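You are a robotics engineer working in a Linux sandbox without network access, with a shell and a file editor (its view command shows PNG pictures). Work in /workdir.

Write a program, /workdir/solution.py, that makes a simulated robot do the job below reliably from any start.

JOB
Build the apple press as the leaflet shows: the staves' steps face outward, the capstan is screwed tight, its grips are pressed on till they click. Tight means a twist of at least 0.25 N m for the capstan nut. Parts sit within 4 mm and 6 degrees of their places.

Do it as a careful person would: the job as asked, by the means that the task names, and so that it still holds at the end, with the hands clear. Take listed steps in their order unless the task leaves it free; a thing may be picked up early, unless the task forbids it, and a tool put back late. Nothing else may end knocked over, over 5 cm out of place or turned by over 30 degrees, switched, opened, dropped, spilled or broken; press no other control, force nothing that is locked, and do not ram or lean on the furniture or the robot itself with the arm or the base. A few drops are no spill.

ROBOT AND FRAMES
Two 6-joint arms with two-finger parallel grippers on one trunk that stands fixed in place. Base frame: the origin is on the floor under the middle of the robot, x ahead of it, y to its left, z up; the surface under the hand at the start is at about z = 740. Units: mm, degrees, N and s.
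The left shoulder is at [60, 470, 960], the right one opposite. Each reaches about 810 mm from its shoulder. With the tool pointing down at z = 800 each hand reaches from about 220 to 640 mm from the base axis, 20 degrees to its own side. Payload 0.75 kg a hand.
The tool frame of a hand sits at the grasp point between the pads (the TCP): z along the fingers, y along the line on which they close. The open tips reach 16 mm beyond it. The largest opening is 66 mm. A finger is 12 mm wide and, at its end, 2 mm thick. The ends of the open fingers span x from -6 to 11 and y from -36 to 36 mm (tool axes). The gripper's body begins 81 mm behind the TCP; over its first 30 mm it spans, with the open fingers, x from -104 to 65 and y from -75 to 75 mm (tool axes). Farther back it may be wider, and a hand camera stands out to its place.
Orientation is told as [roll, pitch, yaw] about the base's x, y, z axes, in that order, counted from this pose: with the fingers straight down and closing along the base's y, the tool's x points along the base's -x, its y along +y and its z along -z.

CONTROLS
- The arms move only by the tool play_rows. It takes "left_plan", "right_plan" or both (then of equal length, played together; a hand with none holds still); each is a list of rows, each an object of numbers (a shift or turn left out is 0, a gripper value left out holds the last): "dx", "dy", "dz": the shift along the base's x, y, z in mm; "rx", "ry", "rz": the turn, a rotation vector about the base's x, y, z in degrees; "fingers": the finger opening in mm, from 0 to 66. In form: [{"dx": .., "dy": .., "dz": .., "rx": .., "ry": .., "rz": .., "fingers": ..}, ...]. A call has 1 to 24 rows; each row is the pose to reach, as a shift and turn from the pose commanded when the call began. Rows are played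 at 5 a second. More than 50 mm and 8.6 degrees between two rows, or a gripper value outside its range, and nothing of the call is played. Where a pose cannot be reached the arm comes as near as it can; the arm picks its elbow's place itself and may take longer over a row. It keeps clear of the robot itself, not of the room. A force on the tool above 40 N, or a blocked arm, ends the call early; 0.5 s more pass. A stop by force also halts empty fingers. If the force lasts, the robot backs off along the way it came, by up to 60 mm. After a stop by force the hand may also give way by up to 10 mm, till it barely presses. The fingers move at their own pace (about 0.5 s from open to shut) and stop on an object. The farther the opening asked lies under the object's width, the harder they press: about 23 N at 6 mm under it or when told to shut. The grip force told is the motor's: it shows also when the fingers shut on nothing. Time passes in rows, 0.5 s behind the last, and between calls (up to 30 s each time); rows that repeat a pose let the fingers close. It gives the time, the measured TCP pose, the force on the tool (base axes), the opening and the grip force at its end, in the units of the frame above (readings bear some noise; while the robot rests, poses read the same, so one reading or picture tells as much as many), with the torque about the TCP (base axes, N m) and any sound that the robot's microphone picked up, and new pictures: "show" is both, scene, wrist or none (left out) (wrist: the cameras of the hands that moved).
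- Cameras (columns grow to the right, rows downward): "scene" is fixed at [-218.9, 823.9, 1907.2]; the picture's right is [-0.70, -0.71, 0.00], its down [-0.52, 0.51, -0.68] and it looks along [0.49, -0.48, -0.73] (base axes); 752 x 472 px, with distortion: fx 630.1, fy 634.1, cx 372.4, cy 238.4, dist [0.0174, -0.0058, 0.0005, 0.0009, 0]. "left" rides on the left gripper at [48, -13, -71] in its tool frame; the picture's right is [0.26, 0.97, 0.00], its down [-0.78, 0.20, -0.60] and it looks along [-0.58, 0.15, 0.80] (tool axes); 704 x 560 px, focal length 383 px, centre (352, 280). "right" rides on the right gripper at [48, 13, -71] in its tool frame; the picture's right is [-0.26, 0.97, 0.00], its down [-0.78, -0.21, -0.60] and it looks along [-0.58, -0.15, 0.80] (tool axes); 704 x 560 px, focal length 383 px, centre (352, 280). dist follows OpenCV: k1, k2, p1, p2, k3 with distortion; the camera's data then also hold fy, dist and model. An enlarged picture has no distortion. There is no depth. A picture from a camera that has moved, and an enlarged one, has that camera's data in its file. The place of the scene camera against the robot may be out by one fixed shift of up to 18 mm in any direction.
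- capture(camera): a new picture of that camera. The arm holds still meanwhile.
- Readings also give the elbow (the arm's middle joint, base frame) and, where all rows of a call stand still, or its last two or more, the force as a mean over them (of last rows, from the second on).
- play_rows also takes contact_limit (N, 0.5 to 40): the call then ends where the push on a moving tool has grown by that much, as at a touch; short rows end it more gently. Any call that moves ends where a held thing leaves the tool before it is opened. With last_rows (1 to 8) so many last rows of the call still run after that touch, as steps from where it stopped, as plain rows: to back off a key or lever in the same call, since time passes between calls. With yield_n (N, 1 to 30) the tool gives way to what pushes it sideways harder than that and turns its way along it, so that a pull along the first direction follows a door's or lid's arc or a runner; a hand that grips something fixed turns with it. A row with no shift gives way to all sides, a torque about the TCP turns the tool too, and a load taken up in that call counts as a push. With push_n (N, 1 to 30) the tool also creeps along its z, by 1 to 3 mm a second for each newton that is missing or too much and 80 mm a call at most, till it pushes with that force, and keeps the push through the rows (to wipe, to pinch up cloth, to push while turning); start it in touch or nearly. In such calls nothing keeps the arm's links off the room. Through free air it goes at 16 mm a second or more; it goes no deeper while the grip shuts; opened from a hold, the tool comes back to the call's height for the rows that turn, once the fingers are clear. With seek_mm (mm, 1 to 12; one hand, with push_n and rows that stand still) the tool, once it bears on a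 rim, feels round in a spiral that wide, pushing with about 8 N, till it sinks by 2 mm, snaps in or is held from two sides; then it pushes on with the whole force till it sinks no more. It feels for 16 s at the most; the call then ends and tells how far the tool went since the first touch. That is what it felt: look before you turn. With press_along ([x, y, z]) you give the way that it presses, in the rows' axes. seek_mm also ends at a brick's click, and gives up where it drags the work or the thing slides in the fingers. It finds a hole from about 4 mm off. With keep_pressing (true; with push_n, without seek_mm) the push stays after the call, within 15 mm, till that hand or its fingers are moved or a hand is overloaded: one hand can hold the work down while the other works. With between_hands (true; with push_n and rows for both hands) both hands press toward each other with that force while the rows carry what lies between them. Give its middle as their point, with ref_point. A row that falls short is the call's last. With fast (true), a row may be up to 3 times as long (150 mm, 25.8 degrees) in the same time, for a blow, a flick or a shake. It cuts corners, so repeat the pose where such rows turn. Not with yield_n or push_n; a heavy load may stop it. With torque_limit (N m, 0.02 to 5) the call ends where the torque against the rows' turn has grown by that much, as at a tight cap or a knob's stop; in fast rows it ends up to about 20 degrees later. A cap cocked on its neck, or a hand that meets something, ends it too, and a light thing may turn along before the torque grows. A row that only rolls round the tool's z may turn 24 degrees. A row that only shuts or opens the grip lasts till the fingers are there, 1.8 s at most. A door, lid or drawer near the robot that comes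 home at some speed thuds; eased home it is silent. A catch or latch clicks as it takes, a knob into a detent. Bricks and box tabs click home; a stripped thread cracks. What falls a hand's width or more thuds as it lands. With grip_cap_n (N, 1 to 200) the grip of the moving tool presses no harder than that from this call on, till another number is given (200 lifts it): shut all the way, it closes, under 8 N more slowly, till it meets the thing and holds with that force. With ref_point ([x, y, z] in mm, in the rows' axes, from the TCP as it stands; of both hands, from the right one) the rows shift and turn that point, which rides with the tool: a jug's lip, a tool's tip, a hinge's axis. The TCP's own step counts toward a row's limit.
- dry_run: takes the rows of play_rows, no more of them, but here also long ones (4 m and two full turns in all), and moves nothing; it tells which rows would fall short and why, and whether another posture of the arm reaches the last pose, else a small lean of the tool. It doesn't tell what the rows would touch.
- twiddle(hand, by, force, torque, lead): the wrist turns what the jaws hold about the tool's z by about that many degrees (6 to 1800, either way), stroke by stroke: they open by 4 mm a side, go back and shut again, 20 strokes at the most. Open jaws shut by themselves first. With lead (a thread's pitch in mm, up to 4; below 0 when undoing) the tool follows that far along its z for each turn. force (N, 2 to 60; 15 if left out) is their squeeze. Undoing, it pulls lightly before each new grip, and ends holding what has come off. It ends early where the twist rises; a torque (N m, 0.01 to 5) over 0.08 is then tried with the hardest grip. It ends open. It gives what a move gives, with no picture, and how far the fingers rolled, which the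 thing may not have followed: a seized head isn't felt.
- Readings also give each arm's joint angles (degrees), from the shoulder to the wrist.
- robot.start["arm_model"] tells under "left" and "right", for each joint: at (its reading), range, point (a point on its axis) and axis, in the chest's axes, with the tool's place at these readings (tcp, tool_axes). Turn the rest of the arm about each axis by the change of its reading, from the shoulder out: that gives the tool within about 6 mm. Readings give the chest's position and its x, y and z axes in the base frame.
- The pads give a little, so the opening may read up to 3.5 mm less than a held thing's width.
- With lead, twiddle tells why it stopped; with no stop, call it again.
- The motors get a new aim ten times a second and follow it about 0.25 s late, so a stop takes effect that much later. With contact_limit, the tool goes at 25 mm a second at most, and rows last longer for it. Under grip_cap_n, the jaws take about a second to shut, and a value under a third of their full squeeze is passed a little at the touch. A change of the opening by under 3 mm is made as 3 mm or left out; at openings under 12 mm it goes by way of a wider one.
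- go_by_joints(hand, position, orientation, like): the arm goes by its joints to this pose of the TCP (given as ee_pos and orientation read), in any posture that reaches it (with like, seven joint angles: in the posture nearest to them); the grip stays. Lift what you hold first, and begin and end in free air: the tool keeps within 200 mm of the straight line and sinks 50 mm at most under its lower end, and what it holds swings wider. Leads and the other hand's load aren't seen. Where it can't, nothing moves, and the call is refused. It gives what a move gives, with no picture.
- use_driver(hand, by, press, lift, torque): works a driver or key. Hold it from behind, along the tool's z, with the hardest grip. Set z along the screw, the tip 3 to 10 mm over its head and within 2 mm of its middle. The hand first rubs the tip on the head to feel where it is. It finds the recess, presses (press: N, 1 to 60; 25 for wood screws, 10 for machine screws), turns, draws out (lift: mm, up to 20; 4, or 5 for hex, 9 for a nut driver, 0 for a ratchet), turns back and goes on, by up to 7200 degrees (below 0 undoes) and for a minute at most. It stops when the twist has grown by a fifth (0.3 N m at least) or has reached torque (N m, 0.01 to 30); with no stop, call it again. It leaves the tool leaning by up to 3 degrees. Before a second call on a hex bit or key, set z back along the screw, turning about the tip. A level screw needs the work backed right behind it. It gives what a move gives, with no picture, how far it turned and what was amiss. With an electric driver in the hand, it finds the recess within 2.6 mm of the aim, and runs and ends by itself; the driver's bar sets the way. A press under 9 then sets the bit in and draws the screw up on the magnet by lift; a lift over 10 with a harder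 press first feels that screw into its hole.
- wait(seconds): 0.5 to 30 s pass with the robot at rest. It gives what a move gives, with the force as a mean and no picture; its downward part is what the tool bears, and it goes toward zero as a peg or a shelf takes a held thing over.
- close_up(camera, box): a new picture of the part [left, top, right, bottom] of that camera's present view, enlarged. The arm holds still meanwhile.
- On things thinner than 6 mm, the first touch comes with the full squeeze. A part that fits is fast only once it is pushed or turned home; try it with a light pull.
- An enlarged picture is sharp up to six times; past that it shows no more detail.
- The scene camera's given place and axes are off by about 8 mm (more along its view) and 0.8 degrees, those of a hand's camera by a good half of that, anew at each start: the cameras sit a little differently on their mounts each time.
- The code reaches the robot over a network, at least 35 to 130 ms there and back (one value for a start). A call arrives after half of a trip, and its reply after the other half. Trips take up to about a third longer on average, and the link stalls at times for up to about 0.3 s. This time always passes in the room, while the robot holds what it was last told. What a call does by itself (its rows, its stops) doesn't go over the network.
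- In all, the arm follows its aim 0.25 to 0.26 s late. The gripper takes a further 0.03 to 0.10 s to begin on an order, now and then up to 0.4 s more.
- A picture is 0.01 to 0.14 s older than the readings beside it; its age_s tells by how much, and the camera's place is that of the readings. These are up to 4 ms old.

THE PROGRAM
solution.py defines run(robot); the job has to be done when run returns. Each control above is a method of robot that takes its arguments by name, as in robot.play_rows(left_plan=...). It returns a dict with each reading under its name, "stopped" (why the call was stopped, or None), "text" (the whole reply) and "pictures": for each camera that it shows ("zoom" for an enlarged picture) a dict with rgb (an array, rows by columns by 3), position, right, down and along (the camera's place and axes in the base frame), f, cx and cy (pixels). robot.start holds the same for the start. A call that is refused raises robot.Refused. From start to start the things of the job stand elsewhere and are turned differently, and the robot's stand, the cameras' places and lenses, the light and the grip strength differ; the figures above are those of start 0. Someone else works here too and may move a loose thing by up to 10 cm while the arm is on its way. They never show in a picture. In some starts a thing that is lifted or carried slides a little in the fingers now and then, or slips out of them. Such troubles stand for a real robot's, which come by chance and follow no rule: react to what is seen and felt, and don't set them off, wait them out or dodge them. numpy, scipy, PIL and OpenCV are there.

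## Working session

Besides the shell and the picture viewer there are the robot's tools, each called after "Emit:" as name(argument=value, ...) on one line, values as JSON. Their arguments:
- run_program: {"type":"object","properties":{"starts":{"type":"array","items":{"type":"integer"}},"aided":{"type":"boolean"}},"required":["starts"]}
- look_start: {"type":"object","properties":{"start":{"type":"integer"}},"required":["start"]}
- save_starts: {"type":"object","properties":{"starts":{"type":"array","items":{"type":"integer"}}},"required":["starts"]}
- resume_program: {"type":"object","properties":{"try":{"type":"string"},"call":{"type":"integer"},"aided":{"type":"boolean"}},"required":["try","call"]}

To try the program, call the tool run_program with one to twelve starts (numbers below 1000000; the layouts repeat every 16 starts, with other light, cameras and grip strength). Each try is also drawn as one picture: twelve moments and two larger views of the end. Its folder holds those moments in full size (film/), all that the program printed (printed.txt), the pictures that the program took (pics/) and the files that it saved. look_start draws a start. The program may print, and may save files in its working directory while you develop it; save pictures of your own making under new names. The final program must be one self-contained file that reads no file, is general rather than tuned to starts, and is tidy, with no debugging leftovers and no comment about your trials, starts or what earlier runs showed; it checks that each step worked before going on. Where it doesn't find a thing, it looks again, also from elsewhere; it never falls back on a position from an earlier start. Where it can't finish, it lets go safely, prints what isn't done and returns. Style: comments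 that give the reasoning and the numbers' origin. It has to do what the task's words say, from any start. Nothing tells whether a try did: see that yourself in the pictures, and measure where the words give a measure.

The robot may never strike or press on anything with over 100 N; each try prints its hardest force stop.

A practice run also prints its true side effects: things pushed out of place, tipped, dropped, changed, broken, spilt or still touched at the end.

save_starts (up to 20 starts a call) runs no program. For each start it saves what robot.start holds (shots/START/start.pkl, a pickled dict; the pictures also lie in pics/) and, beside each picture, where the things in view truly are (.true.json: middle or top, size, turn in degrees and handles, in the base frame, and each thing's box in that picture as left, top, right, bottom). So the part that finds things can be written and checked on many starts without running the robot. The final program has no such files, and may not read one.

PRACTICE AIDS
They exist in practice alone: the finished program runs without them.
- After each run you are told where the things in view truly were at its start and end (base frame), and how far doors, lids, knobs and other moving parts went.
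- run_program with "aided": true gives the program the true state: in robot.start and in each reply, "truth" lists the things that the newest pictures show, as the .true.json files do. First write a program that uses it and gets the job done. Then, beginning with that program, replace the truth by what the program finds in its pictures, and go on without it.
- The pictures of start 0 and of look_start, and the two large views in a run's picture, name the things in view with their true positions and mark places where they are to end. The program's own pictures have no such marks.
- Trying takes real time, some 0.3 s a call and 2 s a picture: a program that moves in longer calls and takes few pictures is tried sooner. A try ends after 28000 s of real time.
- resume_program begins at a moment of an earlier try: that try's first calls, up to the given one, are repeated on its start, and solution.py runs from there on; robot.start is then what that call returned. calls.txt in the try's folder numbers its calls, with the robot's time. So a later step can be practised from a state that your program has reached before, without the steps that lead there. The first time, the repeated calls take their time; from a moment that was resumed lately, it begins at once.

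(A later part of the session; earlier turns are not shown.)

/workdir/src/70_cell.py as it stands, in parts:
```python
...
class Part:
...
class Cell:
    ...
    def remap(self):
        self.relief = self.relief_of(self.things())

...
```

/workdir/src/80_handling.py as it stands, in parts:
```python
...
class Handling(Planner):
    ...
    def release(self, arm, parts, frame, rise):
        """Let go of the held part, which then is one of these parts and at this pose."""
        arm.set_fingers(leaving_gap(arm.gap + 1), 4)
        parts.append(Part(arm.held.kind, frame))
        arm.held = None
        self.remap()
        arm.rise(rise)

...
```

```bash
cd /workdir && cat src/80_*
```

```text
# ---------------------------------------------------------------- taking and setting down

def apart(kind, first, second):
    """How far any point of a part lies from where it would be at another pose."""
    return norm(place(first, kind.points) - place(second, kind.points)).max(-1)


class Handling(Planner):
    """Moves parts, and deals with those that have been moved or have slipped."""

    def find(self, kind, every=False):
        """The loose parts of a kind. A lost one is looked for nearby; all over the table too, if no other is left or every one is wanted."""
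        def known():
            return [part for part in self.loose if part.kind is kind]

        while self.missing()[kind] and kind in self.last_seen and self.search(kind, (110, 220)):
            pass
        while self.missing()[kind] and (every or not known()) and self.search(kind, (110, 300, 1000)):
            pass
        self.last_seen.pop(kind, None)
        if not known():
            raise Trouble(f"the {kind.name} isn't to be found")
        return known()

    def look_at(self, arm, kind, frame, tool, again=False):
        """A picture of a part from a little behind and above a tool pose, where the arm errs as it will there; again, from elsewhere."""
        back, up, side = RANDOM.uniform([0, 15, -25 - 35 * again], [100, 90, 25 + 35 * again], (150, 3)).T
        joints = arm.geometry.joints(shift(z=up) @ tool @ shift(0, side, -back))
        joints = joints[arm.allows(joints)]
        joints = joints[self.bodies[arm.hand].clearance(self.relief, joints, OPEN) > 10]
        if not len(joints):
            joints = self.nearest(arm, vantage_points(arm, frame[:3, 3], (180, 320), (45, 90)))[None]
        upper = place(frame, kind.points[kind.normals @ frame[2, :3] > -0.1])
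        seen = in_view(arm, joints, upper[::len(upper) // 60 + 1], self.relief).mean(1)
        away, fresh = (norm((arm.geometry.tool(joints) - other)[:, :3, 3]) for other in (tool, arm.tool))
        self.go(arm, joints[np.argmax(seen - away / 600 + again * fresh / 300 - 0.1 * arm.strain(joints))], OPEN)
        return self.shoot(arm)

    def approach(self, plan):
        """Come to just above the grasp, measuring the part from farther off and again from there."""
        arm, part, kind, planned = plan.arm, plan.part, plan.part.kind, plan.part.frame
        for again in (False, True):
            picture = self.look_at(arm, kind, planned, plan.tool, again)
            if fit := measure(kind, [picture.covered(self.things([part]))], planned, 3, 3, 0.15):
                part.frame = fit.frame
                self.remap()
                break
        else:
            self.lose(part)
        if self.observe([picture], part) or not fit or apart(kind, part.frame, planned) > 8:
            raise Trouble(f"things round the {kind.name} aren't where they were")
        self.go(arm, arm.geometry.joints(raised(plan.tool, 30)), taking_gap(plan.width))
        fit = fit_shape(kind.shape, [self.shoot(arm).covered(self.things([part]))], part.frame,
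                        resting_doubt(kind, part.frame, 1, 1))
        if fit.count > 40 and fit.share < 0.3:
            raise Trouble(f"the {kind.name} has moved")

    def pinch(self, plan):
        """Come down to the grasp and close on the part. If it isn't as wide as it should be, it doesn't lie as was thought."""
        arm, tool = plan.arm, plan.tool
        try:
            arm.slide(raised(tool, 8))
            arm.settle(raised(tool, 8), PAD, 1.2)
            arm.slide(tool, 3)
            arm.settle(tool, PAD, 1.0, 2)
            arm.set_fingers(0, 5)
            if not -4.5 < arm.gap - plan.width < 2.5:  # the pads give, so the gap reads up to 3.5 mm under the width
                raise Trouble(f"the {arm.hand} fingers closed to {arm.gap:.0f} mm, not {plan.width:.0f}")
        except Trouble:
            self.lose(plan.part)
            arm.set_fingers(taking_gap(plan.width))
            arm.slide(raised(tool, 25), free=False)
            raise

    def take(self, plan):
        arm, part = plan.arm, plan.part
        self.approach(plan)
        self.pinch(plan)
        in_hand = inverse(arm.tool) @ part.frame
        arm.held = Part(part.kind, shift(y=(plan.in_hand - in_hand)[1, 3]) @ in_hand)  # the pads centre it
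        self.loose.remove(part)
        self.remap()
        self.lift_clear(arm)

    def lift_clear(self, arm):
        """Go straight up till the held part is out of whatever it stood in or on."""
        heights = np.arange(35, 140, 10)
        points = place(shift(z=heights) @ arm.tool @ arm.held.frame, arm.held.kind.points)
        arm.rise(heights[np.argmax(self.relief.clearance(points).min(1) > 2)], 6)

    def check_hold(self, arm):
        """Measure how the part sits in the fingers. Gives the picture with the part covered."""
        picture, held = self.shoot(arm), arm.held
        tool = picture.frame @ inverse(self.calibration.mount(arm.hand))
        # The pads fix the part along their line; it may shift between them and swing about that line.
        lever = np.eye(6)
        lever[:3, 3:] = np.cross(np.eye(3), held.frame[:3, 3] - PAD).T
        for slide, swing in ((1.5, 2.5), (5, 12), (7, 35)):
            doubt = respread(lever @ spread(slide, 0.6, slide, 1.5, swing, 1.5) @ lever.T, held.frame)
            fit = fit_shape(held.kind.shape, [picture.covered(self.things())], tool @ held.frame, doubt)
            if fit.share > 0.5:
                held.frame = inverse(tool) @ fit.frame
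                return picture.covered([(held.kind.shape, fit.frame)])
        raise Trouble(f"the {held.kind.name} can't be made out in the fingers")

    def sight_support(self, arm, picture, support):
        """Measure what the held part goes on in the same picture as the part, so that the arm's errors drop out."""
        if support is None:
            self.sight_base(picture.covered(self.things()[1:]), self.base, self.calibration.base_doubt(arm.hand, arm.readings))
        else:
            self.refit(support, picture, spread(2, 2, 2, 1, 1, 2.5))

    def refit(self, part, picture, doubt):
        """Measure a part on the press anew; says whether it was seen."""
        fit = fit_shape(part.kind.shape, [picture.covered(self.things([part]))], self.base @ part.frame, doubt)
        if fit.share < 0.47 or fit.count < 30:
            return False
        change = inverse(self.base) @ fit.frame @ inverse(part.frame)
        for moved in [part] + self.placed(GRIP) * (part.kind is NUT):  # the grips ride on the nut
            moved.frame = change @ moved.frame
        for slot, stave in product(SLOTS, self.placed(STAVE) * (part.kind is HOOP)):  # and the staves' tops go with the hoop
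            if apart(STAVE, slot, stave.frame) < 20:
                stave.frame = nudge(np.r_[slot[:3, 3], np.cross(UP, part.frame[:3, 3]) / STAVE_TOP]) @ pose(slot[:3, :3])
        self.remap()
        return True

    def insert(self, plan, seats, entry, rest, support=None):
        """Lower the held part to rest mm above one of its seats, and give that seat in the base's frame.

        Seats are given on the support, or else on the base. Entry is the height over a seat at which the part first engages.
        """
        arm, held = plan.arm, plan.arm.held

        def goals():
            return self.base @ (np.eye(4) if support is None else support.frame) @ seats

        def tool_at(rise, offset=(0, 0)):
            return shift(*offset, rise) @ goals()[chosen] @ inverse(held.frame)

        chosen = apart(held.kind, goals(), plan.goal).argmin()
        self.go(arm, arm.geometry.joints(tool_at(entry + 18)))
        # A picture tells least about distance, so further tries go along the line of sight first.
        sight = unit((arm.tool @ held.frame - arm.tool @ arm.geometry.mount)[:2, 3])
        for along, across in ((0, 0), (0, 0), (2, 0), (-2, 0), (0, 2), (0, -2), (4, 0), (-4, 0)):
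            offset = along * sight + across * sight[::-1] * [1, -1]
            for _ in range(3):
                before = tool_at(0)
                self.sight_support(arm, self.check_hold(arm), support)
                if apart(held.kind, held.frame, plan.in_hand) > 6:
                    if (goal := self.easiest(arm, shift(z=rest) @ goals(), entry + 10)) is None:
                        raise Trouble(f"the {held.kind.name} sits too badly in the fingers")
                    chosen = apart(held.kind, goals(), goal).argmin()
                if apart(held.kind, tool_at(0) @ held.frame, before @ held.frame) < 4:
                    break
                self.go(arm, arm.geometry.joints(tool_at(entry + 14)))
            arm.slide(tool_at(entry + 5, offset), 4)
            arm.settle(tool_at(entry + 5, offset), held.frame[:3, 3])
            arm.slide(tool_at(max(entry - 9, rest), offset), 2, free=False)
            if (arm.tool @ held.frame - goals()[chosen])[2, 3] < entry - 4:
                arm.slide(tool_at(rest), 5, free=False)
                return inverse(self.base) @ goals()[chosen]
            arm.slide(tool_at(entry + 14), 4, free=False)
        raise Trouble(f"the {held.kind.name} doesn't go in")

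    def lay_down(self, arm, spot):
        """Set the held part on the table."""
        held = arm.held
        self.go(arm, arm.geometry.joints(shift(z=25) @ spot @ inverse(held.frame)))
        with suppress(Trouble):
            self.check_hold(arm)
        tool = spot @ inverse(held.frame)
        arm.slide(shift(z=6) @ tool, 5)
        arm.settle(shift(z=6) @ tool, held.frame[:3, 3], 2.0)
        arm.slide(shift(z=-3) @ tool, 1.5, free=False)
        spot = pose(spot[:3, :3], np.r_[(arm.tool @ held.frame)[:2, 3], spot[2, 3]])
        self.release(arm, self.loose, spot, 40)

    def release(self, arm, parts, frame, rise):
        """Let go of the held part, which then is one of these parts and at this pose."""
        arm.set_fingers(leaving_gap(arm.gap + 1), 4)
        parts.append(Part(arm.held.kind, frame))
        arm.held = None
        self.remap()
        arm.rise(rise)

    def put_aside(self, arm):
        """Set the held part on a free spot: in its usual way of lying, or in another, or else at whatever slant the hand can manage."""
        kind, spots = arm.held.kind, self.free_spots(arm.held.kind, arm)
        level = (spots[:, None] @ kind.likes).reshape(-1, 4, 4)
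        usual = angle_between(level[:, 2, :3], kind.rests[0, 2, :3]) < 0.1
        hanging = pose((shut_hands()[::7] @ arm.held.frame)[:, :3, :3]) @ shift(*-kind.shape.middle)
        hanging = shift(z=-place(hanging, kind.points)[..., 2].min(1)) @ hanging
        floors = shift(*np.unique(place(spots, kind.shape.middle[None])[:, 0, :2].round(-1), axis=0).T, self.table)
        for goals in (level[usual], level[~usual], (floors[:, None] @ hanging).reshape(-1, 4, 4)):
            if (goal := self.easiest(arm, goals, 30)) is not None:
                self.lay_down(arm, goal)
                if not kind.is_level(goal):  # it topples
                    self.lose(self.loose[-1])
                return
        raise Trouble(f"the {kind.name} can't be set down anywhere")

    def recover(self):
        """After a trouble, leave the hands empty and in free air."""
        for arm in (arm for arm in self.arms.values() if arm.hand not in self.away):
            if arm.held:
                arm.set_fingers(0)
                if arm.gap < 1:
                    self.last_seen[arm.held.kind] = Part(arm.held.kind, arm.tool @ arm.held.frame).middle
                    arm.held = None
            if arm.held:
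                self.lift_clear(arm)
                self.put_aside(arm)
            elif self.bodies[arm.hand].clearance(self.relief, arm.joints[None], arm.gap)[0] < 15:
                arm.rise(40)

    def shove(self, parts):
        """Make the best push that there is for any of these parts. A stave that serves for it is stood back in its place."""
        plan = cheapest(map(self.plan_shove, parts))
        if plan is None:
            raise Trouble(f"no hand can get at the {parts[0].kind.name}")
        arm, part, tool = plan.arm, plan.part, plan.start
        if plan.grasp:
            self.take(plan.grasp)
            self.go(arm, arm.geometry.joints(shift(z=45) @ plan.start @ inverse(arm.held.frame)))
            self.check_hold(arm)
            tool = plan.start @ inverse(arm.held.frame)
        else:
            self.go(arm, arm.geometry.joints(shift(z=40) @ tool), 0)
        arm.slide(tool, 5)
        arm.settle(tool, TIP, 2.0, 2)
        part.frame = plan.travel @ part.frame
        self.lose(part)
        arm.slide(plan.travel @ tool, 4, free=False)
        arm.slide(shift(*-8 * unit(plan.travel[:3, 3])) @ arm.tool, 4, free=False)
        arm.rise(45)
        if plan.grasp:
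            home = inverse(self.base) @ plan.grasp.part.frame
            self.release(arm, self.loose, self.base @ self.insert(plan.grasp, home[None], RACK_TOP - RACK_PLACES[0, 2, 3], 0), 40)

    def bring(self, kind, seats, entry, rest, finish, support=None):
        """Take a part of a kind to one of its seats, by way of pushes and spots on the table if need be, and finish it there."""
        for _ in range(6):
            parts, goals = self.find(kind), self.base @ (np.eye(4) if support is None else support.frame) @ seats
            for part in parts:
                if kind.astray(part.frame, goals).min() < 4:  # it fell into its place
                    self.loose.remove(part)
                    self.built.append(Part(kind, inverse(self.base) @ goals[apart(kind, part.frame, goals).argmin()]))
                    return
            plan = self.plan(parts, shift(z=rest + 1) @ goals, entry - rest + 18)
            if plan is None:
                self.shove(parts)
                continue
            self.take(plan)
            if plan.final:
                finish(plan.arm, self.insert(plan, seats, entry, rest, support))
                return
            self.lay_down(plan.arm, plan.goal)
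        raise Trouble(f"no grasp gets the {kind.name} to its place")

    def bring_forward(self, coming):
        """Move one of the parts that the press would shut in, and say whether there was any.

        For each kind, coming gives what will stand on the press when its turn comes.
        """
        def shut_in(part):
            later = self.relief_of(self.things([other for other in self.loose if other is not part]) + coming[part.kind])
            return min(self.take_costs(arm, part, later).min() for arm in self.arms.values()) > 4.5

        parts = [part for kind in coming for part in self.find(kind, every=True) if shut_in(part)]
        for part in parts:
            takes = {(arm, part): self.take_costs(arm, part, self.relief) for arm in self.arms.values()}
            if plan := self.plan_relay(takes, {arm: np.zeros((1, len(part.kind.grasps[1]))) for arm in self.arms.values()}):
                self.take(plan)
                self.lay_down(plan.arm, plan.goal)
                return True
        if parts:
            self.shove(parts)
        return bool(parts)
```

```bash
cd /workdir && cat dev/trace.py dev/p2.py dev/hook.py dev/sm dev/build.py
```

```text
# ======== tracing
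NAMES = {id(k.shape): k.name for k in KINDS.values()}; NAMES[id(BASE)] = 'base'
QUIET = [False]
_fit = fit_shape
def fit_shape(shape, pictures, guess, doubt, *a, **k):
    f = _fit(shape, pictures, guess, doubt, *a, **k)
    if not QUIET[0] and (f.share > .4 or sys._getframe(1).f_code.co_name != '<genexpr>'): print('     fit %s %s %.2f/%d' % (sys._getframe(1).f_code.co_name, NAMES[id(shape)], f.share, f.count), (f.frame - guess)[:3, 3].round(1), (step_of(f.frame @ inverse(guess))[3:] / DEG).round(1))
    return f
import sys
def wrapm(cls, name, before=None, after=None):
    f = getattr(cls, name)
    def g(s, *a, **k):
        if before: before(s, *a, **k)
        r = f(s, *a, **k)
        if after: after(s, r, *a, **k)
        return r
    setattr(cls, name, g)
def _plan(s, p, *a):
    if p is None: print('  #%d plan NONE' % s.robot.n); return
    print('  #%d plan' % s.robot.n, p.part.kind.name, p.arm.hand, 'final' if p.final else 'RELAY>%s %s' % (p.goal[:2, 3].round(), p.goal[2, :3].round(1)), '%.1f' % p.cost, 'w %.0f' % p.width, 'at', p.part.frame[:3, 3].round(), 'lean %.0f/%.0f' % (np.arccos(-p.tool[2, 2]) / DEG, np.arccos(-(p.goal @ inverse(p.in_hand))[2, 2]) / DEG))
wrapm(Handling, 'take', before=_plan)
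wrapm(Planner, 'plan_shove', after=lambda s, p, part: print('  #%d SHOVE' % s.robot.n, part.kind.name, part.middle.round(), p and (p.arm.hand, round(p.cost, 1), p.travel[:2, 3].round(), 'stave' if p.grasp else 'hand')))
wrapm(Cell, 'search', before=lambda s, k, r: (print('  #%d SEARCH' % s.robot.n, k.name, r, s.last_seen.get(k, np.zeros(1)).round()), QUIET.__setitem__(0, True)), after=lambda s, r, k, *a: (print('  #%d SEARCHED' % s.robot.n, r, r and s.loose[-1].frame[:3, 3].round(1), r and s.loose[-1].frame[2, :3].round(2), 'cpu %.0f' % time.process_time()), QUIET.__setitem__(0, False)))
CASES = [0]
def _pin(s, r, kind, spot, pictures):
    CASES[0] += 1
    if CASES[0] < 14:
        shots = s.shots; s.shots = deque(list(shots)[-min(len(pictures), 14):], maxlen=60); dump('case_%04d_%d.pkl' % (s.robot.n, CASES[0]), (s, kind, spot, r)); s.shots = shots
wrapm(Cell, 'pin_down', after=_pin)
_plaus = plausibility
def plausibility(kind, clues, relief, fit):
    m = _plaus(kind, clues, relief, fit)
    if m > .25: print('     plaus %.2f  %.2f/%d' % (m, fit.share, fit.count), len(clues), fit.frame[:3, 3].round(), fit.frame[2, :3].round(2))
    return m
def _settle(s, r, tool, point=np.zeros(3), *a):
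    e = (place(s.tool, point[None]) - place(tool, point[None]))[0]
    if norm(e * [1, 1, .4]) > 1.6: print('     settle', e.round(1))
wrapm(Arm, 'settle', after=_settle)
wrapm(Handling, 'take', after=lambda s, r, p: print('    #%d taken gap %.1f' % (s.robot.n, p.arm.gap)))
wrapm(Handling, 'insert', after=lambda s, r, p, *a: print('    #%d down' % s.robot.n, (p.arm.tool @ p.arm.held.frame - s.base @ r)[:3, 3].round(1), 'gap %.1f' % p.arm.gap))
0 and wrapm(Arm, 'felt', after=lambda s, r, point, aim: print('     felt', r.round(1), ((aim - s.joints) / DEG).round(1), s.reply[s.hand + '_contact_force']))
wrapm(Arm, 'push', after=lambda s, r, point, force: print('     push', force, s.reply[s.hand + '_contact_force'], place(s.tool, point[None])[0].round(1), s.heard))
wrapm(Job, 'wind', after=lambda s, r, *a: print('    #%d wind' % s.robot.n, r))
wrapm(Handling, 'refit', after=lambda s, r, part, *a: print('     refit', r, part.frame[:3, 3].round(1), 'yaw %.1f' % (yaw_of(part.frame) / DEG), (part.frame[:2, 2] / DEG).round(1)))
def _obs(s, r, *a):
    if r: print('    observe changed', [(p.kind.name, p.frame[:3, 3].round().tolist()) for p in s.loose if p.kind is not STAVE or abs(p.frame[2, 3] - s.table - 6) > 3], 'missing', {k.name: n for k, n in s.missing().items()})
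wrapm(Cell, 'observe', after=_obs)
_measure = measure
def measure(kind, *a):
    f = _measure(kind, *a)
    if QUIET[0] and f: print('     found', kind.name, '%.2f/%d' % (f.share, f.count), f.frame[:3, 3].round(), f.frame[2, :3].round(1))
    return f
def _ck(c, tag):
    shots = c.shots; c.shots = deque(list(shots)[-1:], maxlen=60); checkpoint(c, tag); c.shots = shots
wrapm(Handling, 'recover', before=lambda s: s.todo() and _ck(s, 'trouble'))
_todo = Job.todo
def todo(s):
    steps = _todo(s)
    def one(name, f):
        def g():
            print('== #%d t=%.0f cpu=%.0f %s (%d)' % (s.robot.n, s.robot.time, time.process_time(), name, len(steps))); QUIET[0] = s.rack is None
            if len(steps) <= STOP_AT: raise KeyboardInterrupt
            f(); _ck(s, '')
        return g
    return [(n, one(n, f)) for n, f in steps]
Job.todo = todo
# ---- injected drops: DROPS[kind name] = list of ('rise'|'carry'|'over', ...) used up one per take
DROPS = {}
def _drop(arm, when):
    q = DROPS.get(arm.held.kind.name) if arm.held else None
    if q and q[0] == when:
        q.pop(0); print('  #%d INJECTED DROP' % arm.robot.n, when, (arm.tool @ arm.held.frame)[:3, 3].round()); arm.set_fingers(OPEN if arm.gap > 25 else arm.gap + 25); raise Stopped('injected drop')
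    if q and q[0] is None and when == 'over': q.pop(0)
wrapm(Handling, 'take', after=lambda s, r, p: _drop(p.arm, 'rise'))
wrapm(Handling, 'sight_support', before=lambda s, arm, *a: _drop(arm, 'over'))
_travel = Arm.travel
def travel(s, corners, *a):
    q = DROPS.get(s.held.kind.name) if s.held else None
    if q and q[0] == 'carry':
        _travel(s, corners[:-1] + [corners[-1] + ((corners[-2] if len(corners) > 1 else s.joints) - corners[-1]) * RANDOM.uniform(.3, .7)], *a); _drop(s, 'carry')
    _travel(s, corners, *a)
Arm.travel = travel
RESUME, STOP_AT, FIX = None, -1, None
def run(robot):
    robot = Spy(robot)
    c = restore(robot, RESUME) if RESUME else Job(robot)
    if FIX: c = FIX(c)
    try: c.work()
    except KeyboardInterrupt: pass
    except Exception: traceback.print_exc(); _ck(c, 'crash')
    import resource
    dump('log.pkl', LOG); print(' ' * 2100); print('END left', len(c.todo()), 'calls', robot.n, 'cpu %.0f' % time.process_time(), 'MB', resource.getrusage(0).ru_maxrss // 1024)
from world import *
import sys
class Dry(Job):
    def take(s,plan):
        s.arm=plan.arm; plan.arm.held=Part(plan.part.kind,plan.in_hand); s.loose.remove(plan.part); s.remap()
        s.log.append('%s%s%.1f'%(plan.part.kind.name.split()[-1][:3],plan.arm.hand[0].upper(),plan.cost)+('w%d'%plan.width if plan.part.kind is NUT else ''))
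    def lay_down(s,arm,spot): s.loose.append(Part(arm.held.kind,spot)); arm.held=None; s.remap(); s.log[-1]+='>%d,%d'%tuple(spot[:2,3])
    def insert(s,plan,seats,entry,rest,support=None):
        g=(np.eye(4) if support is None else support.frame)@seats
        return g[apart(plan.part.kind,s.base@g,plan.goal).argmin()]
    def leave(s,arm,seat,rise): s.built.append(Part(arm.held.kind,seat)); arm.held=None; s.remap()
    def go(s,*a): pass
    def check_hold(s,*a): pass
    def lose(s,part): s.log.append('SHOVE>%d,%d'%tuple(part.middle[:2])); s.remap()
    def find(s,kind,every=0): return [p for p in s.loose if p.kind is kind]
    def recover(s): raise Trouble('stop')
    def screw_down(s): s.built[-1].frame=shift(z=NUT_SEAT)@turn(2,RANDOM.uniform(0,6)); s.remap(); s.tight=True
    def press_grip(s): s.clicked+=1
    def poise(s,*a):
        try: Job.poise(s,*a)
        except Trouble as t: s.log.append('POISE FAIL')
        raise Trouble('end')
for m in ('slide','settle','rise'): setattr(Arm,m,lambda *a,**k:None)
if __name__=='__main__':
  for n in sys.argv[1:]:
    if n.isdigit(): c=world(int(n),Dry)
    else: c=ck(sorted(glob.glob('/workdir/runs/%s/ck_*.pkl'%n))[0]); c.__class__=Dry; c.last_seen={}; c.within_reach=c.tight=c.tried=False; c.clicked=0
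    c.log=[]; t=time.time()
    if len([p for p in c.loose if p.kind is GRIP])<2: c.loose.append(Part(GRIP,c.free_spots(GRIP,c.arms['right'])[0])); c.remap()
    try:
        while 1: name,f=c.todo()[0]; f()
    except Trouble as e: c.log.append('' if str(e)=='end' else 'FAIL '+name+str(e))
    print(n,'%.0fs'%(time.time()-t),' '.join(c.log),flush=True)


# ======== development harness (not part of the final program)
import pickle, time, traceback, os, io
np.set_printoptions(precision=2, suppress=True, linewidth=200)
LOG = []
KINDS = {kind.name: kind for kind in (STRAINER, BOARD, SPACER, COLLAR, STAVE, HOOP, NUT, GRIP, FULL_RACK)}
U6 = np.array([1, 1, 1, DEG, DEG, DEG])
class Spy:
    def __init__(s, robot, n=0):
        s._r = robot; s.n = n; s.start = robot.start; s.Refused = robot.Refused; s.truth = {}; s.last = None; s.time = 0
    def __getattr__(s, name):
        f = getattr(s._r, name)
        def call(**kw):
            r = f(**kw); s.n += 1; s.last = r; s.time = r.get('time', s.time)
            LOG.append(dict(n=s.n, name=name, kw=kw, r={k: v for k, v in r.items() if k != 'pictures'}))
            odd = [l for l in r.get('text', '').split('\n') if 'short' in l or 'sound' in l or 'heard' in l]
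            if r.get('stopped') or odd: print('  #%d' % s.n, name, r.get('stopped'), odd)
            return r
        return call
class Pk(pickle.Pickler):
    def persistent_id(s, o):
        if isinstance(o, Spy): return ('robot',)
        if isinstance(o, type) and globals().get(o.__name__) is o: return ('g', o.__name__)
        if type(o).__name__ == 'Kind': return ('kind', o.name)
        if isinstance(o, (Relief, Body)): return ('none',)
        if isinstance(o, Picture): return ('pic', dict(rgb=cv2.imencode('.png', o.image.rgb)[1].tobytes(), f=o.focal, cx=o.centre[0] + .5, cy=o.centre[1] + .5), o.frame)
        if isinstance(o, np.ndarray) and o.dtype == np.uint8 and o.ndim == 3: return ('im', cv2.imencode('.png', o)[1].tobytes())
class Upk(pickle.Unpickler):
    robot = None
    def persistent_load(s, p):
        dec = lambda b: cv2.imdecode(np.frombuffer(b, np.uint8), 1)
        if p[0] == 'robot': return s.robot
        if p[0] == 'g': return globals()[p[1]]
        if p[0] == 'kind': return KINDS[p[1]]
        if p[0] == 'im': return dec(p[1])
        if p[0] == 'pic': return Picture({**p[1], 'rgb': dec(p[1]['rgb'])}, p[2])
def dump(name, x):
    with open(name, 'wb') as f: Pk(f).dump(x)
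def undump(name, robot=None):
    u = Upk(open(name, 'rb')); u.robot = robot; return u.load()
def checkpoint(c, tag=''):
    dump('ck_%04d.pkl' % c.robot.n, c); print('checkpoint', c.robot.n, tag)
def restore(robot, path):
    robot.n = int(path.split('_')[-1][:-4]) if robot else 0; c = undump(path, robot); c.bodies = {h: Body(a) for h, a in c.arms.items()}
    if hasattr(c, 'remap'): c.remap()
    return c
def truth(c, name=None):
    for t in c.robot.last.get('truth', []):
        if name is None or t['name'] == name: print('   TRUE', t['name'], t['centre'], t['yaw'], t['tilt'])
def zoomview(c, arm, target, dist, el, bearing, half):
    q = vantage_points(arm, target, dist, el, 20000); eye = (arm.geometry.tool(q) @ c.calibration.mount(arm.hand))[:, :3, 3] - target
    q = q[np.argsort(abs(wrap(np.arctan2(eye[:, 1], eye[:, 0]) - bearing * DEG)))]
    q = c.free_postures(arm, q, 200); c.go(arm, q[0], OPEN); p = c.shoot(arm)
    uv = p.project(target[None])[0]; h = half * p.focal / norm(p.frame[:3, 3] - target)
    bx = [max(uv[0] - h * 1.257, 0), max(uv[1] - h, 0), min(uv[0] + h * 1.257, 704), min(uv[1] + h, 560)]
    d = c.robot.close_up(camera=arm.hand, box=[int(v) for v in bx])['pictures']['zoom']; c.shots.append((arm.hand, d, arm.gap))
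def old2new(c):
    k = c.calibration; k.values[26] += 2; k.guess[26] += 2; k.views = [(h, q, T @ shift(z=2), w) for h, q, T, w in k.views]
    for p in c.built:
        if p.kind is STAVE: p.frame[2, 3] = 0
    c.remap(); return c
#!/bin/bash
# summary of a run: troubles and relays only
for d in "$@"; do echo "#### $d"; grep -v '^ *$' /workdir/runs/$d/printed.txt | grep -vE '^ +(fit|refit|found|settle|push) |^checkpoint [0-9]+ $|taken gap| down \[|plan .* final' | awk '/^==/{h=$0; next} {if(h!=""){print h; h=""} print}' | cut -c1-${W:-170} | head -${N:-40}; done
"""python3 dev/build.py [extra.py ...] -> solution.py (src/*.py + extras); also importable: from build import L"""
import glob,sys,os
def text(extra=()):
    return ''.join(open(f).read() for f in sorted(glob.glob('/workdir/src/*.py'))+list(extra))
if __name__=='__main__':
    open('/workdir/solution.py','w').write(text(sys.argv[1:]))
```

```bash
cd /workdir && cat dev/ed.py && python3 - <<'E'
s=open('dev/p2.py').read()
s=s.replace("""    def go(s,*a): pass""","""    def release(s,arm,parts,frame,rise): parts.append(Part(arm.held.kind,frame)); arm.held=None; s.remap()
    def go(s,*a): pass""")
s=s.replace("c.within_reach=c.tight=c.tried=False","c.within_reach=c.tight=c.tried=c.centred=False")
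open('dev/p2.py','w').write(s)
E
(timeout 560 dev/x p2.py 0 1 2 3 4 5 6 7 > /tmp/a.txt 2>&1 &) ; timeout 560 dev/x p2.py 038_start41 8 9 10 11 12 13 14 15 > /tmp/b.txt 2>&1; sleep 5; cat /tmp/a.txt /tmp/b.txt
```

```text
import glob
def F(n): return glob.glob('/workdir/src/%s*.py' % n)[0] if n[0].isdigit() else '/workdir/dev/' + n
def sub(n, a, b):
    p = F(n); s = open(p).read(); assert s.count(a) >= 1, (p, a); open(p, 'w').write(s.replace(a, b, 1))
def cut(n, a, b, new):
    """replace from the start of a up to the start of b (b='' -> end of file)"""
    p = F(n); s = open(p).read(); i = s.index(a); j = s.index(b, i + 1) if b else len(s); open(p, 'w').write(s[:i] + new + s[j:])
0 17s plaL2.3 boaL3.0 bloL0.7 bloR3.2>288,3 bloL0.8 colL6.4 staL1.7 staL0.9 staL0.7 staL0.7 staL0.9 staL1.3 staL2.3 staL1.9 hooL1.5 nutR3.5w8 griL1.3 griR3.9>282,-2 griL0.8 
1 14s plaR2.5 boaR2.3 bloL1.1 bloR1.4 colR3.7 staL1.3 staL3.5>316,-38 staR1.1 staL0.8 staL0.7 staL1.5 staL0.9 staL1.8 staL2.0 hooL1.7 nutR1.3w29 griR1.3 griR2.8 
2 14s plaL2.1 boaR2.2 bloL1.0 bloR1.2 colR2.5 staL1.3 staL3.6>316,-38 staR1.2 staL0.8 staL0.7 staL1.5 staL0.9 staL1.8 staL2.0 hooL1.7 nutR1.4w29 griR1.1 griR1.6 
3 12s plaL2.1 boaL2.6 bloL0.8 bloR3.3>288,-56 bloL0.9 colL1.8 staL1.7 staL0.9 staL0.7 staL0.7 staL0.9 staL1.3 staL2.3 staL1.9 hooL1.5 nutR3.3w8 griR1.6 griR2.6 
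4 13s plaL2.3 boaR2.2 bloR1.1 bloR1.6 colR2.5 staL1.3 staL3.6>316,-38 staR1.3 staL0.8 staL0.7 staL1.5 staL0.9 staL1.8 staL2.0 hooL1.7 nutR2.5w8 griR1.1 griR1.4 
5 17s plaR2.4 boaR2.1 bloR1.6 bloR1.8 colR2.5 staL6.5>366,-88 staL3.6 staL1.3 staL3.8>366,-88 staR1.1 staL1.0 staL3.7>366,-88 staR0.9 staL1.1 staL2.5 staL1.9 hooL2.5 nutR1.8w29 griR1.1 griR1.9 
6 23s staR2.2 SHOVE>666,-197 plaR2.1 boaR1.8 bloR0.8 bloR1.3 colR2.3 staL4.3 staL1.4 staL3.9>316,-138 staR0.8 staL3.6>316,-138 staR0.7 staL1.1 staL1.2 staR1.4 staL1.6 hooL2.4 nutR1.1w29 griR1.1 griR4.3>267,-55 griR1.2 
7 17s plaL2.0 boaR4.2 bloL0.9 bloR3.5>288,3 bloL0.9 colR7.3>279,-5 colL1.8 staL1.7 staL0.9 staL0.7 staL0.7 staL0.9 staL1.3 staL2.3 staL1.9 hooL1.5 nutR4.4w8 griR1.6 griR4.9>329,-57 griL1.7 
038_start41 26s staL2.2 SHOVE>568,-14 staL3.2 SHOVE>617,24 plaL1.5 boaL2.7 bloL0.7 bloR3.4>341,6 bloL0.7 colL3.2 staL1.1 staL1.3 staL0.8 staL0.7 staL0.7 staL1.0 staL1.2 staL1.4 hooL2.0 nutR5.6w8>446,-9 nutL1.1w29 griR4.3>356,60 griL1.3 griR4.7>340,-79 griL1.4 
8 21s staR2.5 SHOVE>641,-211 plaR2.1 boaR1.9 bloR0.8 bloR1.0 colR2.2 staR4.2>366,-248 staR1.5 staL4.7>380,-238 staR1.3 staR2.1 staL4.9>366,-188 staR1.0 staL5.2>366,-188 staR0.9 staL1.4 staR1.5 staL2.8 hooL3.4 nutR1.1w29 griR1.2 griR4.3>468,-298 griR1.2 
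9 19s staL3.1 SHOVE>614,27 plaL2.1 boaL3.1 bloL0.9 bloR3.4>338,-6 bloL0.7 colL3.2 staL1.1 staL1.2 staL0.8 staL0.7 staL0.7 staL0.9 staL1.2 staL1.3 hooL1.9 nutR5.6w8>443,-6 nutL1.1w29 griR3.0 griR4.3>313,58 griL1.2 
10 16s plaL2.0 boaR4.3 bloL1.6 bloR3.3>288,3 bloL0.9 colR8.2>309,39 colL1.8 staL1.7 staL0.9 staL0.7 staL0.7 staL0.9 staL1.3 staL2.3 staL1.9 hooL1.5 nutR2.9w8 griR1.3 griR3.9>293,46 griL1.2 
11 14s staL3.0 SHOVE>554,-35 plaR4.7 boaR3.0 bloL0.8 bloL1.1 colR7.4>279,4 colL1.9 staL1.4 staL1.0 staL0.7 staL0.7 staL0.8 staL1.7 staL1.4 staL2.3 hooL2.1 nutR2.3w29 griR1.2 griR2.5 
12 11s plaL2.3 boaR2.5 bloR1.5 bloL1.6 colR2.8 staL3.1 staL3.9>366,-38 staR1.5 staL0.9 staL0.8 staL1.5 staL1.8 staL1.2 staL1.6 hooL2.2 nutR2.2w29 griR1.2 griR2.7 
13 4s FAIL bring the parts within reachno hand can get at the capstan grip
14 17s plaL2.0 boaR4.3 bloR3.2>288,3 bloL0.8 bloR3.6>288,3 bloL0.9 colL4.9 staL1.7 staL0.9 staL0.7 staL0.7 staL0.9 staL1.3 staL2.3 staL1.9 hooL1.5 nutR3.5w8 griR1.3 griR6.7>282,-2 griL0.8 
15 9s plaL2.2 boaL2.3 bloR4.1 bloR4.3 colR6.0 staL1.9 staL1.9 staL0.7 staL0.8 staL0.8 staL0.9 staL1.4 staL1.6 hooL1.9 nutR2.9w8 griR1.4 griR2.0 
```

```bash
cd /workdir && cat dev/cases.py; timeout 570 dev/x cases.py '038*/case_*.pkl' 2>&1 | tail -50
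```

```text
"""re-run pin_down on saved cases: dev/x cases.py glob..."""
from lib import *
def true_of(run,n,kind,near):
    try: log=undump(f'/workdir/runs/{run}/log.pkl')
    except Exception: return None
    T=[t for e in log if n-12<=e['n']<=n+8 for t in e['r'].get('truth',[]) or [] if t['name']==kind.name]
    return T and min(T,key=lambda t:norm(np.subtract(t['centre'],near)))
_p=plausibility
def plausibility(kind,clues,relief,fit):
    m=_p(kind,clues,relief,fit); OUT.append((m,fit,len(clues))); return m
import lib; lib.plausibility=plausibility
for g in sys.argv[1:]:
  for f in sorted(glob.glob('/workdir/runs/'+g)):
    c,kind,spot,r=undump(f); c.bodies={h:Body(a) for h,a in c.arms.items()}
    old=c.loose.pop() if r else None
    c.remap(); c.best_view=lambda *a:None; OUT=[]; t=time.time()
    ps=[c.picture(*s) for s in c.shots]; ok=c.pin_down(kind,spot,ps); p=c.loose[-1] if ok else None
    m,fit,n=max([o for o in OUT if o[2]==OUT[-1][2]],key=lambda o:o[0]) if OUT else (0,None,0)
    tr=true_of(f.split('/')[-2],int(f.split('_')[-2]),kind,p.middle if p else spot)
    lead=p and (lambda F:np.array([F[0].surplus-x.surplus for x in F[1:]]).round())(flip_fits(kind,[q.covered(c.things([p])) for q in c.surround(p.middle,ps,n)],p.frame))
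    print(f[14:-4],kind.name[-6:],'%.0fs'%(time.time()-t),'old',old and (old.middle.round(),old.frame[2,:3].round(2)),'new %.2f/%d'%(m,n),p and (p.middle.round(),p.frame[2,:3].round(2),lead),'true',tr and (np.round(tr['centre']),round(tr['yaw']),round(tr.get('tilt',0))),flush=True)
038_start38/case_0080_1 n grip 3s old (array([ 722., -239.,  752.]), array([-1.  , -0.  ,  0.01])) new 0.71/3 (array([ 723., -239.,  751.]), array([-1.  , -0.  ,  0.04]), array([185.])) true (array([ 724., -239.,  752.]), 56, 88)
038_start40/case_0132_1 n grip 3s old (array([ 645., -260.,  752.]), array([-1.  ,  0.  ,  0.03])) new 0.65/3 (array([ 645., -261.,  752.]), array([-1.  ,  0.  ,  0.04]), array([159.])) true (array([ 633., -273.,  752.]), 92, 87)
038_start41/case_0109_1 an nut 4s old (array([666.,  56., 755.]), array([-0.01, -0.02,  1.  ])) new 0.78/3 (array([666.,  56., 756.]), array([ 0., -0.,  1.]), array([470.])) true (array([664.,  59., 757.]), 130, 0)
038_start41/case_0143_2 an nut 3s old (array([678.,  82., 757.]), array([-0.01,  0.  ,  1.  ])) new 0.82/3 (array([678.,  82., 757.]), array([-0.01,  0.  ,  1.  ]), array([428.])) true (array([675.,  84., 757.]), 122, 0)
038_start41/case_0187_3 an nut 3s old (array([657.,  60., 756.]), array([-0.  ,  0.01,  1.  ])) new 0.78/3 (array([657.,  60., 756.]), array([-0.,  0.,  1.]), array([494.])) true (array([655.,  63., 757.]), 131, 0)
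038_start41/case_0231_4 an nut 3s old (array([681.,  82., 756.]), array([-0.  ,  0.02,  1.  ])) new 0.68/3 (array([681.,  83., 756.]), array([0.01, 0.  , 1.  ]), array([352.])) true (array([678.,  85., 757.]), 135, 0)
038_start41/case_0293_5 n grip 4s old (array([522., -16., 752.]), array([-1.  ,  0.  ,  0.03])) new 0.74/3 (array([522., -16., 752.]), array([-1.  ,  0.  ,  0.04]), array([199.])) true (array([ 653., -215.,  753.]), -35, 88)
038_start42/case_0474_1 an nut 3s old (array([ 566., -104.,  759.]), array([ 0.  , -0.01,  1.  ])) new 0.55/3 (array([ 566., -103.,  759.]), array([-0., -0.,  1.]), array([232.])) true (array([ 563., -100.,  757.]), -93, 0)
038_start43/case_0108_1 collar 2s old (array([560., -34., 744.]), array([-0.04,  0.01,  1.  ])) new 0.69/3 (array([560., -34., 744.]), array([-0., -0.,  1.]), array([], dtype=float64)) true (array([563., -30., 744.]), -45, 0)
038_start43/case_0154_2  plate 8s old (array([481.,  96., 799.]), array([0.01, 0.  , 1.  ])) new 0.58/5 (array([481.,  97., 799.]), array([-0.01, -0.  ,  1.  ]), array([152.])) true (array([485.,  99., 799.]), 47, 0)
038_start43/case_0175_3  board 4s old (array([ 715., -365.,  754.]), array([-0.01, -0.01,  1.  ])) new 0.85/3 (array([ 715., -365.,  754.]), array([-0.01, -0.  ,  1.  ]), array([295.])) true (array([ 721., -360.,  754.]), 9, 0)
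038_start43/case_0563_4 an nut 5s old None new 0.55/2 (array([651., -96., 832.]), array([-0.62, -0.23,  0.75]), array([0.])) true (array([ 658., -254.,  757.]), -43, 0)
038_start43/case_0585_5 an nut 4s old (array([ 653., -258.,  756.]), array([-0.  , -0.01,  1.  ])) new 0.78/3 (array([ 653., -258.,  756.]), array([0., 0., 1.]), array([388.])) true (array([ 658., -254.,  757.]), -43, 0)
038_start44/case_0606_1 n grip 2s old None new 0.11/3 None true (array([ 383., -412.,  752.]), 50, 87)
038_start44/case_0615_2 n grip 3s old (array([ 387., -408.,  752.]), array([-1.  , -0.  ,  0.06])) new 0.81/3 (array([ 387., -408.,  752.]), array([-1.  , -0.  ,  0.04]), array([120.])) true (array([ 383., -412.,  752.]), 50, 87)
038_start45/case_0078_1 n grip 3s old (array([ 753., -336.,  751.]), array([-1.  , -0.  ,  0.07])) new 0.84/3 (array([ 753., -336.,  751.]), array([-1.  ,  0.  ,  0.04]), array([194.])) true (array([ 755., -337.,  752.]), -22, 87)
038_start45/case_0154_2 n grip 3s old (array([ 763., -400.,  750.]), array([-0.99,  0.  , -0.14])) new 0.84/3 (array([ 762., -402.,  752.]), array([-1.  , -0.  ,  0.03]), array([187.])) true (array([ 764., -403.,  752.]), 6, 88)
038_start45/case_0268_3 collar 3s old (array([ 593., -114.,  744.]), array([-0.01,  0.01,  1.  ])) new 0.72/3 (array([ 593., -114.,  744.]), array([-0.,  0.,  1.]), array([], dtype=float64)) true (array([ 595., -115.,  744.]), 110, 0)
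038_start45/case_0302_4 collar 2s old (array([ 569., -177.,  744.]), array([-0.02,  0.  ,  1.  ])) new 0.81/3 (array([ 569., -177.,  744.]), array([-0., -0.,  1.]), array([], dtype=float64)) true (array([ 571., -178.,  744.]), 122, 0)
038_start45/case_0877_5 n grip 3s old (array([ 476., -413.,  751.]), array([-1.  ,  0.  ,  0.05])) new 0.84/3 (array([ 476., -413.,  751.]), array([-1.  ,  0.  ,  0.04]), array([207.])) true (array([431., -76., 934.]), 58, 0)
038_start47/case_0364_1 stave 4s old (array([526., 174., 844.]), array([ 0.01,  0.  , -1.  ])) new 0.65/3 (array([526., 174., 844.]), array([ 0.01, -0.  ,  1.  ]), array([30., 29., 70.])) true (array([535., 166., 844.]), 180, 0)
038_start47/case_0414_2 stave 5s old None new 0.61/3 (array([428., 397., 797.]), array([0.01, 0.  , 1.  ]), array([48., 41., 94.])) true (array([438., 390., 798.]), -90, 0)
038_start47/case_0437_3 stave 5s old (array([383., 397., 798.]), array([-0.,  0.,  1.])) new 0.61/3 (array([383., 397., 796.]), array([-0.,  0.,  1.]), array([42., 39., 78.])) true (array([392., 390., 798.]), -90, 0)
038_start47/case_0450_4 stave 11s old None new 0.55/5 (array([429., 397., 797.]), array([ 0.01, -0.  ,  1.  ]), array([34., 29., 71.])) true (array([438., 390., 798.]), -90, 0)
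038_start47/case_0492_5 stave 8s old None new 0.46/3 None true (array([448., 389., 798.]), -90, 12)
038_start47/case_0494_6 stave 5s old (array([337., 397., 798.]), array([0.01, 0.  , 1.  ])) new 0.62/3 (array([337., 396., 798.]), array([0.01, 0.  , 1.  ]), array([34., 27., 72.])) true (array([346., 390., 798.]), -90, 0)
038_start47/case_0514_7 stave 5s old (array([438., 396., 797.]), array([0.21, 0.  , 0.98])) new 0.67/3 (array([439., 397., 797.]), array([ 0.22, -0.  ,  0.98]), array([ 65.,  66., 121.])) true (array([448., 389., 798.]), -90, 12)
```

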